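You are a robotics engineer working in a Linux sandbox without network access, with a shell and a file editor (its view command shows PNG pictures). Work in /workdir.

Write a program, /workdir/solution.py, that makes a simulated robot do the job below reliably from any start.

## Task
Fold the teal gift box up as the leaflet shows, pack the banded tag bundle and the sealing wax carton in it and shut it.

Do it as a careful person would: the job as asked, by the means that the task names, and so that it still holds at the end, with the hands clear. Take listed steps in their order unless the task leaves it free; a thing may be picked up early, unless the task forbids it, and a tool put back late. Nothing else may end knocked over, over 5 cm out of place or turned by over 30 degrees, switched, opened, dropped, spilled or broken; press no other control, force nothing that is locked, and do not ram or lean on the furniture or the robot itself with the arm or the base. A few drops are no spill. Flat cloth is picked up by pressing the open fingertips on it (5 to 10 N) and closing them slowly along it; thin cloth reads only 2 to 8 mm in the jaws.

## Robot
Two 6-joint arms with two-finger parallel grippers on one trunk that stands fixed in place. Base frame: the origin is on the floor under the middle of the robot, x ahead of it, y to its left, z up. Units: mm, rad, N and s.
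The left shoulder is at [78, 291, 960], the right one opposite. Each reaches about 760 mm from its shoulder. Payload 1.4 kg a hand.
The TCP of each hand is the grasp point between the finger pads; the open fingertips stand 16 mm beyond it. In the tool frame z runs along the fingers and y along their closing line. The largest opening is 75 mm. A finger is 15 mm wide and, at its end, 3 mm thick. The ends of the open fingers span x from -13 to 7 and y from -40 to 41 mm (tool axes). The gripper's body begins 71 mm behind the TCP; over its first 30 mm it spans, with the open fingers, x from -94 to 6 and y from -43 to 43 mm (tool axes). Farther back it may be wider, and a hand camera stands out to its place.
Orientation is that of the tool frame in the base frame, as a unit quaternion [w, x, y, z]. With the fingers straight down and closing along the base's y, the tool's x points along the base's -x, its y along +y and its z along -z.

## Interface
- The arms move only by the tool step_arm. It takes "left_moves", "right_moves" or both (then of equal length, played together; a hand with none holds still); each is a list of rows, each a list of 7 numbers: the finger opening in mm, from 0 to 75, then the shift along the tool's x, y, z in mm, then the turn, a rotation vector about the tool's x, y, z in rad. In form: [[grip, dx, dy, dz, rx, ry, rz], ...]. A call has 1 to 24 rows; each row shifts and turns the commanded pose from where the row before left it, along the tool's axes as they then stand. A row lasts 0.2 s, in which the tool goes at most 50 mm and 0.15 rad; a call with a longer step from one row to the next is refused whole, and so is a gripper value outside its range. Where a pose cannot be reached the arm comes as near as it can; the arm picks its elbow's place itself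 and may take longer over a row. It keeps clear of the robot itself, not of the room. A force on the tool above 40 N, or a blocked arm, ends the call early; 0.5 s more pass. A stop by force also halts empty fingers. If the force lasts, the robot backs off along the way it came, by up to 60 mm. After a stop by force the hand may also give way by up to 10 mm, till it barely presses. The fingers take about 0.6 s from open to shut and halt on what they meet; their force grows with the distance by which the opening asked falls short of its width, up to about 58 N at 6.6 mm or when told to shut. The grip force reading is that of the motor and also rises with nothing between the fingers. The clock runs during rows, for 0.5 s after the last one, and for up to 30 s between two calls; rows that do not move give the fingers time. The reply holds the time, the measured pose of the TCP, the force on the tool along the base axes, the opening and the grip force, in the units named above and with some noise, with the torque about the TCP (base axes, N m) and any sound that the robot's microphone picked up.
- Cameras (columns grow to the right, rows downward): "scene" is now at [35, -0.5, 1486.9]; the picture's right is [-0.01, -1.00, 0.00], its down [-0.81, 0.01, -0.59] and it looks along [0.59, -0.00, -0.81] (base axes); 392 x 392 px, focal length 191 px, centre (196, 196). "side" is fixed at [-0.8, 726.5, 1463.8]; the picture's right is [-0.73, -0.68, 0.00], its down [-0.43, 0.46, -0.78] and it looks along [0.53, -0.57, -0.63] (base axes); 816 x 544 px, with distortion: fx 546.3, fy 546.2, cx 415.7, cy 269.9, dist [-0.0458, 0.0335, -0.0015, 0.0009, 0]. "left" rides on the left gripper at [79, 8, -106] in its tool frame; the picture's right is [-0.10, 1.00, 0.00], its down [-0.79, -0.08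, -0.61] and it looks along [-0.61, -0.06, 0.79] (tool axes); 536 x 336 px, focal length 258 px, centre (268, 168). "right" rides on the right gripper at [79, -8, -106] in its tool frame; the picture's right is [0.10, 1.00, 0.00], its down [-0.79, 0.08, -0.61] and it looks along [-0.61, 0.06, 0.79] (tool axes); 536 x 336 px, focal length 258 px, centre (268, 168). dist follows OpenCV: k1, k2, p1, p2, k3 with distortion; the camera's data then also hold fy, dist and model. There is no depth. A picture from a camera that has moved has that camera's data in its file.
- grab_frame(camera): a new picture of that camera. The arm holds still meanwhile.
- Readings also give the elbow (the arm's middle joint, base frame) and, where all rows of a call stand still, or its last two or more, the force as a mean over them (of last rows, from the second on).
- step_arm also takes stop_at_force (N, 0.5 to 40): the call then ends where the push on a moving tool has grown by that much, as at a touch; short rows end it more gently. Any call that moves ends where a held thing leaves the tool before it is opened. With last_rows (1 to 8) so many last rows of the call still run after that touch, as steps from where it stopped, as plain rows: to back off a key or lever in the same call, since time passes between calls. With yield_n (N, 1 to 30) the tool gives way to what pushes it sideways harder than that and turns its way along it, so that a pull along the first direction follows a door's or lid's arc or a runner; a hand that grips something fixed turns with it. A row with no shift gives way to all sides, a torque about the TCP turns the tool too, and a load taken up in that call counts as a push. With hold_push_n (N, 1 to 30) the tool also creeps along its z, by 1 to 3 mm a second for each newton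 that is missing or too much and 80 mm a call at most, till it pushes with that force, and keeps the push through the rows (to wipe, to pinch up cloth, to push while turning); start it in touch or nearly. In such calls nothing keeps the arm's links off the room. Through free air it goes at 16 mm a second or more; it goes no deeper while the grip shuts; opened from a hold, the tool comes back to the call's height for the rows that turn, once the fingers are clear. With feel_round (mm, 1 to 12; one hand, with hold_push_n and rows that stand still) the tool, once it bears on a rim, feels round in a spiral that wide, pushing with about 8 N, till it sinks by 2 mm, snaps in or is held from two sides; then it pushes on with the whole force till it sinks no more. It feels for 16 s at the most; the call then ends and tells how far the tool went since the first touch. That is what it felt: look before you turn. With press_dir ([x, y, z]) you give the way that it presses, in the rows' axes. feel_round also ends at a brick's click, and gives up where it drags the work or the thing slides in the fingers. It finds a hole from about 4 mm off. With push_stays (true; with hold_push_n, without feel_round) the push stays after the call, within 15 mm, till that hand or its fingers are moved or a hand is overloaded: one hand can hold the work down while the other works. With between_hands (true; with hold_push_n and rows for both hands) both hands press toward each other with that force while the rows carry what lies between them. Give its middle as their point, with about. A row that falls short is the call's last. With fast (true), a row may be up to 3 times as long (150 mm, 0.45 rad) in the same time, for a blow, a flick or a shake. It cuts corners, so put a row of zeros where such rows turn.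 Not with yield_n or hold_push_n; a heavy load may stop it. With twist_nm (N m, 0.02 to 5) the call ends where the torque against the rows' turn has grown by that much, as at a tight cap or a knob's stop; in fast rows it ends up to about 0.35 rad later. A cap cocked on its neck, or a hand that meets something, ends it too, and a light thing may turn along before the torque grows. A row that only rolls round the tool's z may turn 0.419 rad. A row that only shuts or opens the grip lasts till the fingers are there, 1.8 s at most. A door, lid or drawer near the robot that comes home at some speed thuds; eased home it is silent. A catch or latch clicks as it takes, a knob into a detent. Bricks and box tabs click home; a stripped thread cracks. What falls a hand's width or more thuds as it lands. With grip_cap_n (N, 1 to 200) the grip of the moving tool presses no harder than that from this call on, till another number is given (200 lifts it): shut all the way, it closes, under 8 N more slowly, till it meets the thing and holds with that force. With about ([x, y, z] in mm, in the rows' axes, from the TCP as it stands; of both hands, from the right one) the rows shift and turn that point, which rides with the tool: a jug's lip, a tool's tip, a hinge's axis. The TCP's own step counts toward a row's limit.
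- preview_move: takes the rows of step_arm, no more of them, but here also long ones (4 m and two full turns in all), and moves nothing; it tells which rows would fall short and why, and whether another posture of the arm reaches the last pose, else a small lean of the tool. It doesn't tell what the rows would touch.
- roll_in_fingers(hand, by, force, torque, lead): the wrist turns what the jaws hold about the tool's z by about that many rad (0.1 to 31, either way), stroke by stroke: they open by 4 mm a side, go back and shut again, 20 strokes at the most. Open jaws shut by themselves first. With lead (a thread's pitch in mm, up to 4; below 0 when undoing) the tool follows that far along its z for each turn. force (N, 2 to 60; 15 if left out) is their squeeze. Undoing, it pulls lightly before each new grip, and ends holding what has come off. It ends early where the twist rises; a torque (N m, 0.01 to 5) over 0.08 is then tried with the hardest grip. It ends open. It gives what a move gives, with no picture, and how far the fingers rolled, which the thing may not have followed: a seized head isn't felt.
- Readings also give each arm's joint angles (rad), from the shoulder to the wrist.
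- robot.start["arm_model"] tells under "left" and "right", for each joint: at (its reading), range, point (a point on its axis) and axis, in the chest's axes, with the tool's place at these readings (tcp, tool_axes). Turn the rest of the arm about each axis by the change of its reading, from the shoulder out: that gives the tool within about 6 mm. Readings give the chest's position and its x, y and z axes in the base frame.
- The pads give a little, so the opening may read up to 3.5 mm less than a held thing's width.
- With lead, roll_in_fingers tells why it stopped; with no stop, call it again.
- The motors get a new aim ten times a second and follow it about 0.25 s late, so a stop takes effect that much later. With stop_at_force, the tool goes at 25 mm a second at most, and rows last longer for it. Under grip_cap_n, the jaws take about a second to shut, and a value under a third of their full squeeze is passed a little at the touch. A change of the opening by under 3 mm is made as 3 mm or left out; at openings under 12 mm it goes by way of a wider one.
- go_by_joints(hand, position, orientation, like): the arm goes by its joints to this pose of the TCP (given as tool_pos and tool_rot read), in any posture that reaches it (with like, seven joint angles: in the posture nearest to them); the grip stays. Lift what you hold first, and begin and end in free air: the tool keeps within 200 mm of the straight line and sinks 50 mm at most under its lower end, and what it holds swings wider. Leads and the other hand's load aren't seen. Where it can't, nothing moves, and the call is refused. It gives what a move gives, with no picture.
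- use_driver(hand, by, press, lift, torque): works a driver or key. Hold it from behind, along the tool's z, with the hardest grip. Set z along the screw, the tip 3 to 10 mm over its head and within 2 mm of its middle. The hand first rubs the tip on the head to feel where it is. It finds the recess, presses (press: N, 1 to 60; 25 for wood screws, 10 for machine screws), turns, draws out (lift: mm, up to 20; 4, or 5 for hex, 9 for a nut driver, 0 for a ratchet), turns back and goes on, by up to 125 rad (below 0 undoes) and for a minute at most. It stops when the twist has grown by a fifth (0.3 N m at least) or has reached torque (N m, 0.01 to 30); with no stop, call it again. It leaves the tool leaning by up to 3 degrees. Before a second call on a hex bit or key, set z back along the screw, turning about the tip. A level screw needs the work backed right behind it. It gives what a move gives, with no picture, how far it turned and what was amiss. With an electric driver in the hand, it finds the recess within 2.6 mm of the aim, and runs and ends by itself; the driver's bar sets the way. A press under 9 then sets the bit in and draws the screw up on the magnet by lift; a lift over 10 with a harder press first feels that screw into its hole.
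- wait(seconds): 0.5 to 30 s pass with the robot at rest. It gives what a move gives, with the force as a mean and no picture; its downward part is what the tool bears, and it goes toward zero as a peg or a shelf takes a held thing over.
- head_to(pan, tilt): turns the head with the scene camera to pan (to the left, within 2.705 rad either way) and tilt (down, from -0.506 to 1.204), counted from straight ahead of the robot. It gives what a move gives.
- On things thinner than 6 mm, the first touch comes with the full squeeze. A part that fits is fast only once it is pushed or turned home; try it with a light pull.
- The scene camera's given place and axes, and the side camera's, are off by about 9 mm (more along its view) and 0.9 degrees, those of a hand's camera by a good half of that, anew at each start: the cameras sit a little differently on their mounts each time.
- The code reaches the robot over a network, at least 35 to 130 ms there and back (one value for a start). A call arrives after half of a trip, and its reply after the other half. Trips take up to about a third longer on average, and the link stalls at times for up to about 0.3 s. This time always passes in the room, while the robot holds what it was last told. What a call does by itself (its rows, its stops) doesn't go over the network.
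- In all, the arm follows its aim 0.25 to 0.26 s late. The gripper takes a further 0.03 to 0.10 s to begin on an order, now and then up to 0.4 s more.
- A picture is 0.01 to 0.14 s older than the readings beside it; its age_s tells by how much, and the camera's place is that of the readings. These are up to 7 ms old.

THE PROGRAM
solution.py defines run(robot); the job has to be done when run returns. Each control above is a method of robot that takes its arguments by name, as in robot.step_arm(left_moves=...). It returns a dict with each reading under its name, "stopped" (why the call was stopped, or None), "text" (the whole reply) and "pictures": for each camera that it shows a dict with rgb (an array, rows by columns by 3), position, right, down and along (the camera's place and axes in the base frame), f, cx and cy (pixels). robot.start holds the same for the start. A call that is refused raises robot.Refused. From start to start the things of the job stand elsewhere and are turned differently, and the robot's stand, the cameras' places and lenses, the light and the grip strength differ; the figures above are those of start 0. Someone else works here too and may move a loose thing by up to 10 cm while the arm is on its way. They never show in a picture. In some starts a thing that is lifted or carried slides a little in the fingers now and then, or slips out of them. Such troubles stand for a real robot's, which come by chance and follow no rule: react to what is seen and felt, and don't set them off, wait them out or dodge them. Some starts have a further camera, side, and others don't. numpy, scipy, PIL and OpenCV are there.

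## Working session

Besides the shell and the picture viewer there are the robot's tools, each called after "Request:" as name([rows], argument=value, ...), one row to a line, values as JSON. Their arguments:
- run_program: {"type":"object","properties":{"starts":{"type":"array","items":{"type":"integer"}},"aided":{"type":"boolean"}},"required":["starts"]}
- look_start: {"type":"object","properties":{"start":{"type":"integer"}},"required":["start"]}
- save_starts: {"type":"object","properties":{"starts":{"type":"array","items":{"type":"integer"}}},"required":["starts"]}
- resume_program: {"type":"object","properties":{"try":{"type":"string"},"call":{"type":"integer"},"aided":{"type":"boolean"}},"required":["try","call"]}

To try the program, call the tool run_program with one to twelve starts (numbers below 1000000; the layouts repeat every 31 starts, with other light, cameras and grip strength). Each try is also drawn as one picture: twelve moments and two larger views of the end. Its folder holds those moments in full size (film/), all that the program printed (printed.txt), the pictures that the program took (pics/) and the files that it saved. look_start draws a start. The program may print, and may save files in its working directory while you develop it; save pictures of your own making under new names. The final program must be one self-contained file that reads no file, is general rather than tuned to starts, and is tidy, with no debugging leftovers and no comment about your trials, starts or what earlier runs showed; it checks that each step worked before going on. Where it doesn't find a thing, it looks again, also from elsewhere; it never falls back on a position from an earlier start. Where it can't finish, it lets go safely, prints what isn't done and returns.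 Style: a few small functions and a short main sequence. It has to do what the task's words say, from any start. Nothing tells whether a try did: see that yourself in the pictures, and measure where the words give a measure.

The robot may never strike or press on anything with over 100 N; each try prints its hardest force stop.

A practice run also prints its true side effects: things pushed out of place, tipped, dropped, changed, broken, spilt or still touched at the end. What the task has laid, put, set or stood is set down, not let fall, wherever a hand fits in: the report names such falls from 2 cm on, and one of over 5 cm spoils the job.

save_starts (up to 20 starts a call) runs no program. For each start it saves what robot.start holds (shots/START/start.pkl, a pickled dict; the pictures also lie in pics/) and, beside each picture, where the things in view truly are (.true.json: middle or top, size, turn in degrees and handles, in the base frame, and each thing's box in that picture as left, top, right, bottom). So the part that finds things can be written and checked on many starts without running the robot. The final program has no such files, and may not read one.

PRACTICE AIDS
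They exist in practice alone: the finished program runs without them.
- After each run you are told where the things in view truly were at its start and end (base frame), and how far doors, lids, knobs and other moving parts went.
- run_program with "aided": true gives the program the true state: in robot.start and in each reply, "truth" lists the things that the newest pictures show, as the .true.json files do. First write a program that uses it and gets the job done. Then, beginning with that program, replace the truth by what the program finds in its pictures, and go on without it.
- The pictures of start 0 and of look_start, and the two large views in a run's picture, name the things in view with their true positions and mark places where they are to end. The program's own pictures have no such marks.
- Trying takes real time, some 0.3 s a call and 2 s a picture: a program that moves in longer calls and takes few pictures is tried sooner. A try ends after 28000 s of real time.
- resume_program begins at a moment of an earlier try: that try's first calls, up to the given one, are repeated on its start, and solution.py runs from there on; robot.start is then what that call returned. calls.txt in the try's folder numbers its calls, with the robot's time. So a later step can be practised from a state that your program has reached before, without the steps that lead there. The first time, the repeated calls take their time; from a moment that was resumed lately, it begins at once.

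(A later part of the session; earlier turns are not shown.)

View /workdir/v/a.png

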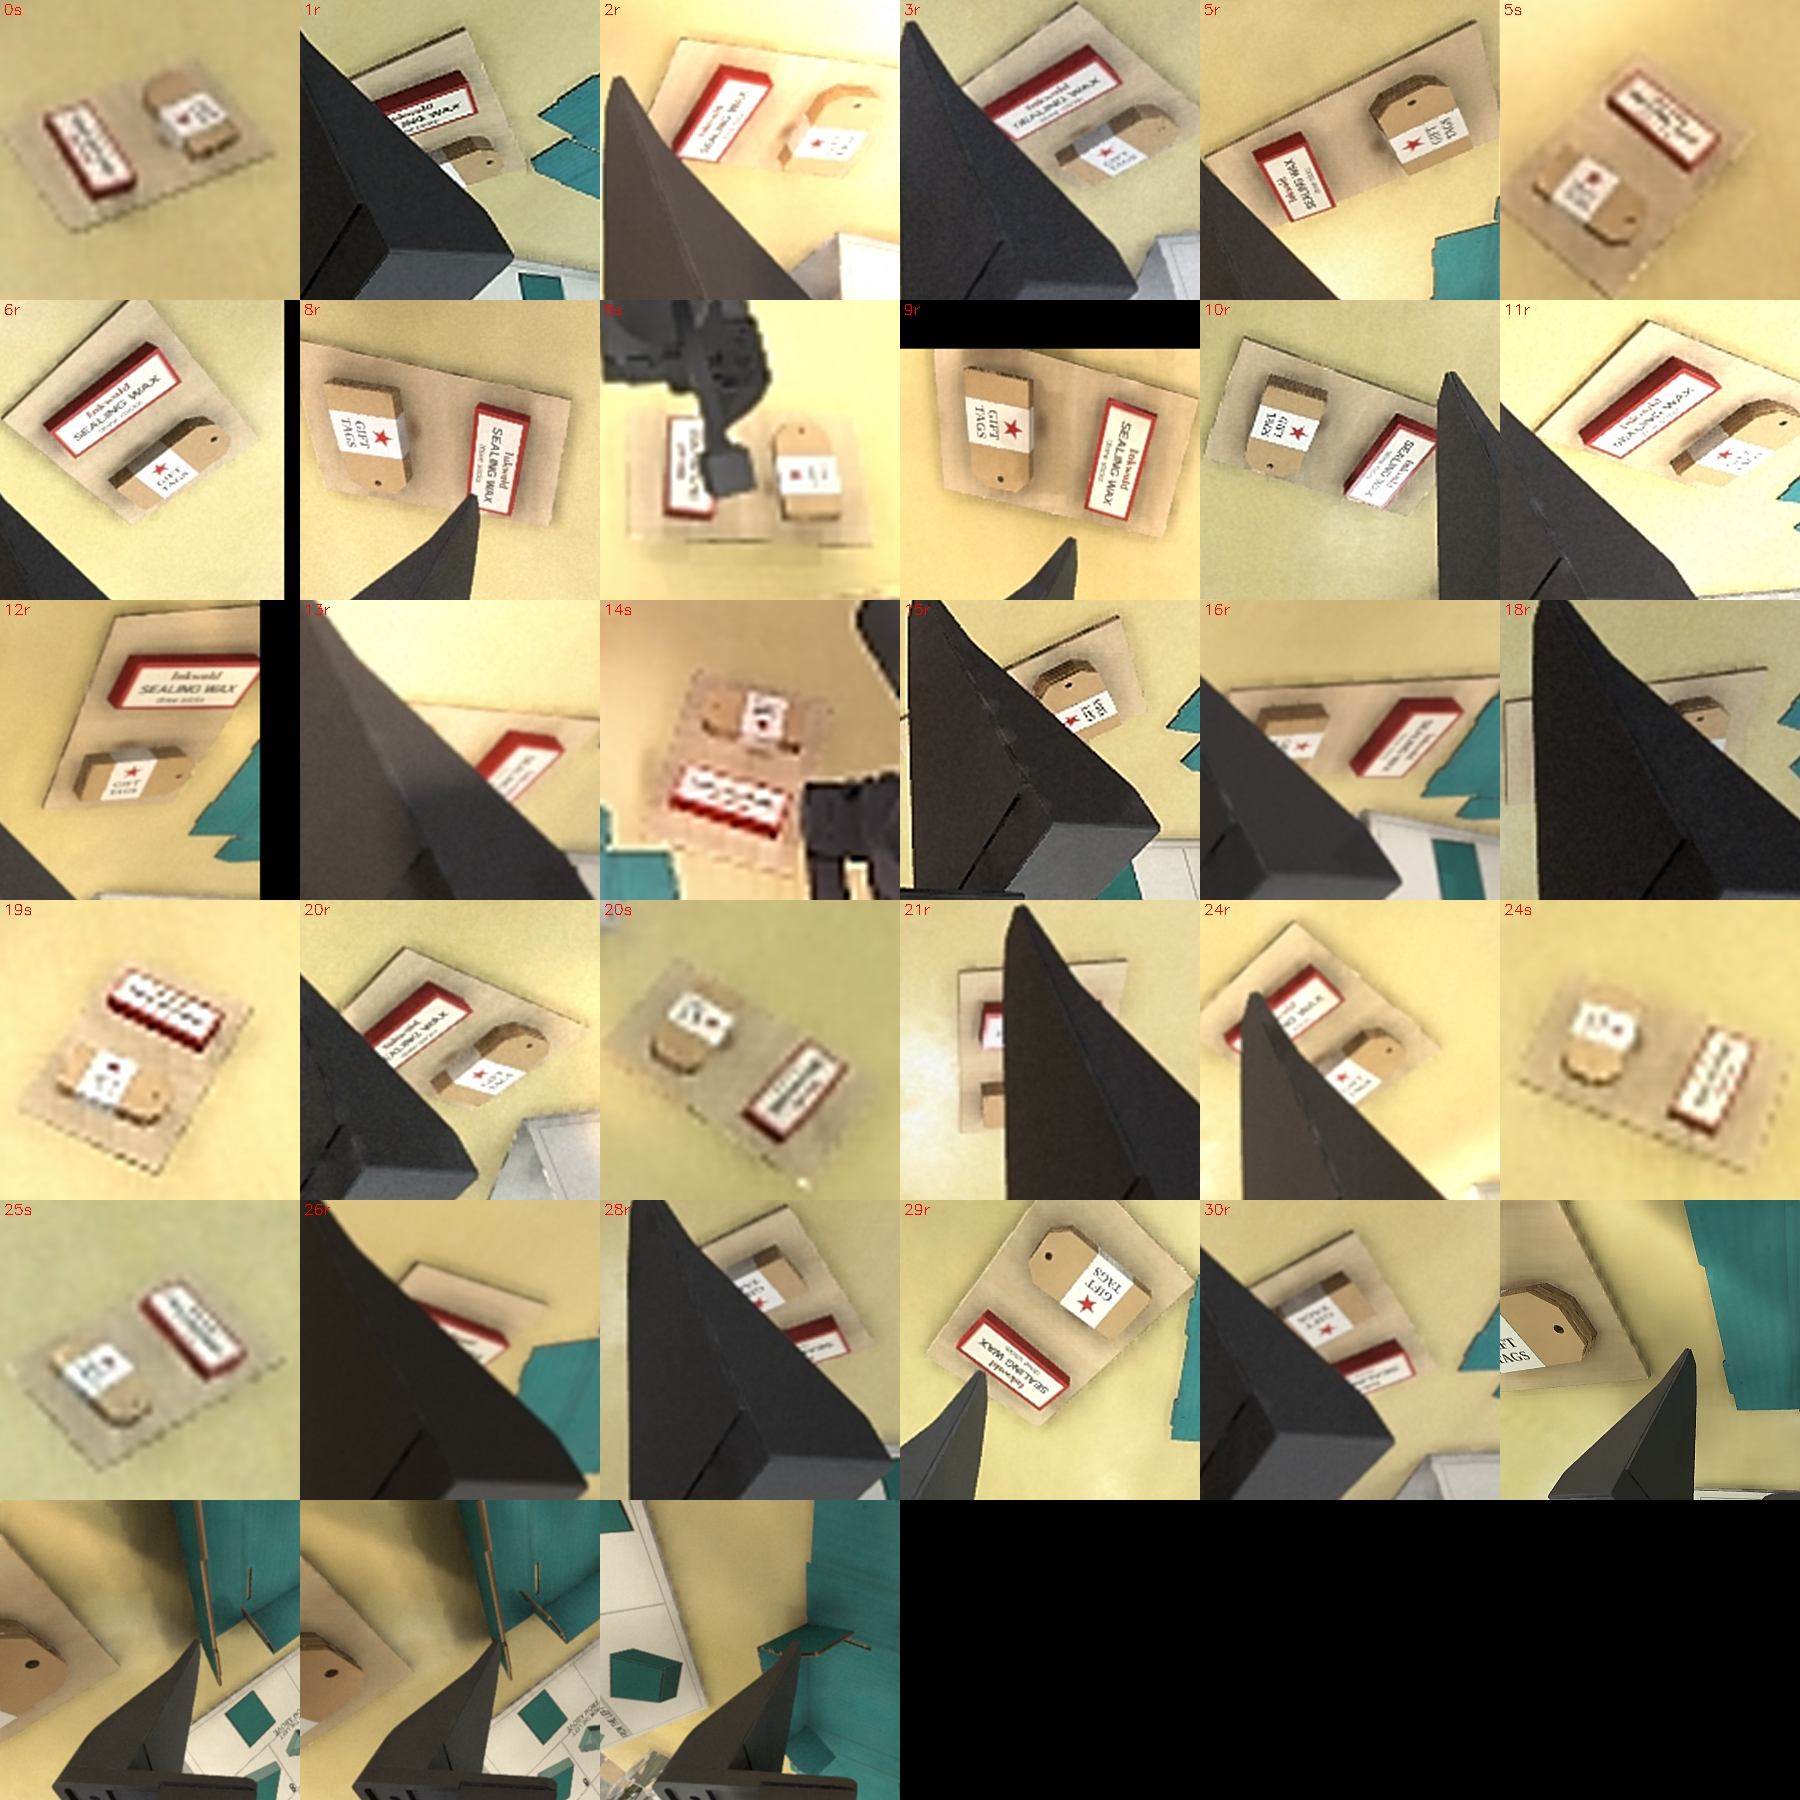

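```bash
cd /workdir; wc src/*.py dev/*.py
```

```text
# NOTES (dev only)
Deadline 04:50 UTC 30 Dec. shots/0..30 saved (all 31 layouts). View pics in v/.
   174   1016   6621 src/a_geo.py
    89    551   4033 src/b_box.py
   276   1984  14658 src/c_see.py
   248   1476  12632 src/d_move.py
    73    527   4319 src/e_find.py
    15     70    923 dev/an3.py
    21     81   1319 dev/an3b.py
    26     91   1563 dev/an3c.py
    16     60   1057 dev/an4.py
    36     94   1934 dev/avg.py
    17     65   1082 dev/body.py
    27    112   1527 dev/body2.py
    14     35    770 dev/body3.py
    12     51    927 dev/body4.py
    52    238   3034 dev/devlib.py
    85    403   5416 dev/devrig.py
     3     11    203 dev/dump.py
    16     27    671 dev/e1.py
    15     40    738 dev/e10.py
    15     41    786 dev/e11.py
    25     46   1202 dev/e2.py
    21     54   1065 dev/e3.py
    25     45   1173 dev/e4.py
    24     45   1097 dev/e5.py
    25     46   1157 dev/e6.py
    29     52   1054 dev/e7.py
    37     68   1817 dev/e8.py
    24     56   1144 dev/e9.py
    17     69   1495 dev/edge.py
    36    128   2005 dev/fake.py
    50    183   3551 dev/fing.py
    63    725   4427 dev/fit.py
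    42    112   1752 dev/kin.py
    18    102   1449 dev/lay.py
    51    419   2767 dev/model.py
    24    380   2115 dev/mount.py
     3      8    206 dev/o.py
     4     12    237 dev/off.py
   113    396   7667 dev/ops0.py
   117    418   7576 dev/ops1.py
    70    238   5363 dev/ops2.py
    90    326   6871 dev/ops3.py
    39    124   3378 dev/ops4.py
    19     67   1372 dev/raw.py
    19     74    830 dev/reach1.py
    13     48    687 dev/sheet.py
     9     24    545 dev/t1.py
     5     22    397 dev/top.py
    30    134   2246 dev/tv.py
    78    334   4972 dev/vrig.py
    87    259   7150 dev/x1.py
    27     72   1442 dev/x2.py
    15     37    901 dev/x3.py
    87    259   7150 dev/x_tuck.py
  2566  12355 152473 total
```

```bash
cd /workdir; cat src/a_geo.py src/b_box.py
```

```text
"""Fold the teal mailer box, pack the tag bundle and the wax carton in it, and shut it.

Lengths are in mm, angles in degrees unless they are joint angles or rotation vectors.
The box's frame lies on the table under the middle of its base: u (x) runs from the near
side to the far side, v (y) from the front wall to the lid, z up.
"""
from functools import lru_cache
from itertools import product

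import cv2
import numpy as np
from numpy.linalg import inv, norm
from scipy.ndimage import binary_opening, distance_transform_edt, map_coordinates
from scipy.spatial.distance import cdist

LEFT, RIGHT = 'left', 'right'
HANDS = (LEFT, RIGHT)
OTHER = {LEFT: RIGHT, RIGHT: LEFT}
TABLE = 750.


class Trouble(Exception):
    """A step that could not be done."""


# ---------------------------------------------------------------- geometry

def vec(*a):
    return np.array(a, float)


def rot(v):
    return cv2.Rodrigues(np.array(v, float))[0]


def rotvec(R):
    return cv2.Rodrigues(np.ascontiguousarray(R))[0].ravel()


def sin(a):
    return np.sin(np.radians(a))


def cos(a):
    return np.cos(np.radians(a))


def pose(p=(0, 0, 0), R=None):
    T = np.eye(4)
    T[:3, 3] = p
    if R is not None:
        T[:3, :3] = R
    return T


def nudge(six):
    return pose(six[:3], rot(six[3:]))


def flat_pose(x, y, yaw, z=TABLE):
    return pose((x, y, z), rot((0, 0, np.radians(yaw))))


def apply(T, points):
    return np.asarray(points, float) @ T[:3, :3].T + T[:3, 3]


def leaning(lean, toward):
    """The turn that swings downward fingers by `lean` toward the heading `toward`."""
    return rot(np.radians(lean) * vec(sin(toward), -cos(toward), 0))


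def hand_axes(closing, lean=0, toward=0, pitch=0):
    """Fingers down with the tool's y along the heading `closing`, pitched about that line, then leant."""
    down = rot((0, 0, np.radians(closing - 90))) @ np.diag([-1., 1, -1])
    return leaning(lean, toward) @ down @ rot((0, np.radians(pitch), 0))


# ---------------------------------------------------------------- the arms

TIP = 16.
LOW = vec(-2.583, -1.536, .035, -1.536, .035, -2.059)
HIGH = vec(3.019, 2.059, 3.054, 1.536, 3.107, 2.059)
SIDE = {LEFT: 1, RIGHT: -1}
SHOULDER = {h: vec(60, 300 * SIDE[h], 960) for h in HANDS}
LINKS = np.array([(20, 0, 0), (0, 0, 264), (-60, 0, 245), (0, 0, 73.9), (0, 0, 0), (44, 0, 166.4)])


def chain(hand, q):
    """The place and axis of each joint, and the tool's pose."""
    axes = np.array([(0, 0, -SIDE[hand]), (0, 1, 0), (0, 1, 0), (0, 1, 0), (-SIDE[hand], 0, 0), (0, 0, -SIDE[hand])], float)
    p, R, places, lines = SHOULDER[hand], np.eye(3), [], []
    for angle, axis, link in zip(q - vec(0, 0, 0, 0, np.pi / 2, 0), axes, LINKS):
        places.append(p)
        lines.append(R @ axis)
        R = R @ rot(angle * axis)
        p = p + R @ link
    return np.array(places), np.array(lines), pose(p, R)


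def forward(hand, q):
    return chain(hand, q)[2]


def backward(hand, T):
    """The joint angles for a pose of the tool."""
    w = apply(T, -LINKS[5]) - SHOULDER[hand]
    heading = np.arctan2(w[1], w[0])
    M = rot((0, 0, -heading)) @ T[:3, :3]
    pitch = np.arctan2(M[0, 2], M[2, 2]) % (2 * np.pi)
    x, z = np.hypot(w[0], w[1]) - 20 - 73.9 * np.sin(pitch), w[2] - 73.9 * np.cos(pitch)
    upper, fore = 264, np.hypot(60, 245)
    bend = np.arccos(np.clip((x * x + z * z - upper ** 2 - fore ** 2) / (2 * upper * fore), -1, 1))
    shoulder = np.arctan2(x, z) - np.arctan2(fore * np.sin(bend), upper + fore * np.cos(bend))
    elbow = bend + np.arctan2(60, 245)
    return vec(-SIDE[hand] * heading, shoulder, elbow, pitch - shoulder - elbow,
               np.pi / 2 + SIDE[hand] * np.arcsin(np.clip(M[1, 2], -1, 1)), -SIDE[hand] * np.arctan2(M[1, 0], M[1, 1]))


def joint_room(q):
    """How far (rad) the joints are from their stops and the arm from being stretched out."""
    return min((q - LOW).min(), (HIGH - q).min(), (q[2] - .5) / 2)


def joint_torques(hand, q, point, force):
    """The torques (N m) with which a point of the tool pushes with that force."""
    places, lines, T = chain(hand, q)
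    return np.cross(lines, apply(T, point) - places) @ force / 1000


def weight_torques(hand, q):
    """Roughly what the arm's weight asks of its three pitch joints (N m)."""
    places, lines, T = chain(hand, q)
    masses = [(1.2, (places[1] + places[2]) / 2), (1., (places[2] + places[3]) / 2), (.5, places[4]), (.7, apply(T, (-44, 0, -71)))]
    return vec(*[-sum(m * np.cross(lines[j], p - places[j])[2] for m, p in masses[j - 1:]) * .00981 for j in (1, 2, 3)])


@lru_cache(None)
def hand_balls(opening, coarse=False):
    """Balls (x, y, z, radius) in the tool's frame that fill the hand and its camera."""
    balls = [(x, y, -86, 17) for x in (-79, -56, -33, -10) for y in (-28, 0, 28)]
    balls += [(-44, 0, z, 33) for z in (-115, -140, -166)] + [(x, 0, -115, 9) for x in range(0, 80, 15)] + [(88, 0, -117, 22)]
    slices = ((14, -7, 3), (8, -12, 4), (0, -18, 5), (-10, -25, 7), (-22, -33, 10), (-35, -42, 16), (-48, -52, 20), (-62, -60, 20))
    for z, rear, thick in slices[::2] if coarse else slices:
        r = thick / 2 + .5
        for x, side in product(np.linspace(rear + r, 7.5 - r, 2 if coarse else max(2, int((7 - rear) / max(thick, 6)) + 1)), (-1, 1)):
            balls.append((x, side * (opening + thick) / 2, z, r))
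    return np.array(balls, float)


def moved(T, balls):
    return np.c_[apply(T, balls[:, :3]), balls[:, 3]]


def arm_balls(hand, q, opening, coarse=True):
    """Balls in the base frame that fill the whole arm: 7 for the upper arm, 9 for forearm and wrist, then the hand."""
    places, lines, T = chain(hand, q)
    along = (places[3] - places[2]) / norm(places[3] - places[2])
    elbow = places[2] + 36 * along + 50 * np.cross(along, lines[2])
    links = [(*(a + (b - a) * t), 37) for a, b in ((places[1], places[2]), (elbow, places[3])) for t in np.linspace(0, 1, 7)]
    motor = places[4] + 40 * np.cross(places[4] - places[3], lines[3]) / 73.9
    return np.vstack([links, (*places[3], 42), (*motor, 36), moved(T, hand_balls(round(opening), coarse))])


def gap(a, b):
    return (cdist(a[:, :3], b[:, :3]) - a[:, None, 3] - b[None, :, 3]).min()


def body_room(hand, balls):
    """By how much an arm keeps more than the needed distance from the robot's platform and from itself."""
    x, y, z, r = balls[14:].T
    platform = norm(np.maximum([x - 156, abs(y) - 412, abs(z - 826) - 34], 0), axis=0) - r
    foot = np.array([(*SHOULDER[hand][:2], z, 45) for z in (880, 920, 960)])
    return min(platform.min() - 22, gap(balls[16:], np.vstack([balls[:7], foot])) - 20)


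# ---------------------------------------------------------------- the blank

HALF = 1.4          # half the card's thickness
SET = .53           # the share of a fold that a crease keeps


def mirrored(outline):
    return [(-u, v) for u, v in outline][::-1]


def make_panels():
    """For each panel: its parent, a point of its crease, the crease's direction and its outline, all lying flat."""
    def both(half):
        return half + mirrored(half)
    panels = {'base': (None, None, None, both([(94, -86.6), (94, 86.6)])),
              'front': ('base', (0, -86.6), (-1, 0), both([(95, -137.6), (95, -86.6)])),
              'top': ('front', (0, -137.6), (-1, 0), both([(91.5, -144.3), (91.5, -137.6)])),
              'inner': ('top', (0, -144.3), (-1, 0), both([(88, -192), (91, -144.3)])),
              'back': ('base', (0, 86.6), (1, 0), both([(94, 86.6), (94, 137.6)])),
              'lid': ('back', (0, 137.6), (1, 0), both([(89.6, 137.6), (89.6, 300.6)])),
              'flap': ('lid', (0, 300.6), (1, 0), both([(85, 300.6), (73, 343)]))}
    ear = [(98, 83.3), (143.3, 83.3), (143.3, 121), (133.5, 141.3), (98, 141.3)]
    wing = [(89.6, 144), (101, 148), (113, 159), (124, 175), (132.5, 192), (132.5, 277), (89.6, 294)]
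    for side, s, put in (('far', 1, list), ('near', -1, mirrored)):
        panels[side] = ('base', (94 * s, 0), (0, -s), put([(94, -83.3), (145.2, -83.3), (145.2, 83.3), (94, 83.3)]))
        panels[side + ' front ear'] = (side, (0, -83.3), (-1, 0), put([(u, -v) for u, v in ear][::-1]))
        panels[side + ' back ear'] = (side, (0, 83.3), (1, 0), put(ear))
        panels[side + ' wing'] = ('lid', (89.6 * s, 0), (0, -s), put(wing))
        panels[side + ' tab'] = ('inner', (0, -192), (-1, 0), put([(35, -195), (66, -195), (67.5, -192), (33.5, -192)]))
    return panels


PANELS = make_panels()
CREASES = [name for name in PANELS if name != 'base' and 'tab' not in name]


def panel_frames(angles):
    """For each panel the pose that takes its flat outline (at z = 0) to its place in the box's frame."""
    frames = {'base': pose((0, 0, HALF))}
    for name, (parent, point, axis, _) in PANELS.items():
        if parent:
            R, p = rot(np.radians(angles.get(name, 0)) * vec(*axis, 0)), vec(*point, 0)
            frames[name] = frames[parent] @ pose(p - R @ p, R)
    return frames


def lineage(name):
    return [] if name == 'base' else [name] + lineage(PANELS[name][0])


def raised(points, z=0.):
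    return np.c_[np.asarray(points, float)[:, :2], np.full(len(points), z)]


def edge_lines(outline):
    corners = np.array(outline, float)
    runs = np.roll(corners, -1, 0) - corners
    normals = np.c_[runs[:, 1], -runs[:, 0]] / norm(runs, axis=1)[:, None]
    return normals.T, (corners * normals).sum(1)


EDGES = {name: edge_lines(panel[3]) for name, panel in PANELS.items()}


def rim_samples(outline, step=5):
    """Points (u, v) along an outline, each with the outline's direction there and whether the card is cut there."""
    corners, samples = np.array(outline, float), []
    for a, b in zip(corners, np.roll(corners, -1, 0)):
        n, run = int(round(norm(b - a) / step)), (b - a) / norm(b - a)
        for point in a + (b - a) * (np.arange(n)[:, None] + .5) / n:
            beside = point + (run[1], -run[0])
            samples.append((*point, *run, not any((beside @ normals < levels).all() for normals, levels in EDGES.values())))
    return np.array(samples)


RIMS = {name: rim_samples(panel[3]) for name, panel in PANELS.items()}


def panel_gap(balls, frames, name):
    """The distance between some balls and a panel, in the box's frame."""
    local, (normals, levels) = (balls[:, :3] - frames[name][:3, 3]) @ frames[name][:3, :3], EDGES[name]
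    beside = np.maximum((local[:, :2] @ normals - levels).max(1), 0)
    return (np.hypot(beside, np.maximum(abs(local[:, 2]) - HALF, 0)) - balls[:, 3]).min()


def box_gap(balls, frames, skip=()):
    return min(panel_gap(balls, frames, name) for name in ('base', *CREASES) if name not in skip)
```

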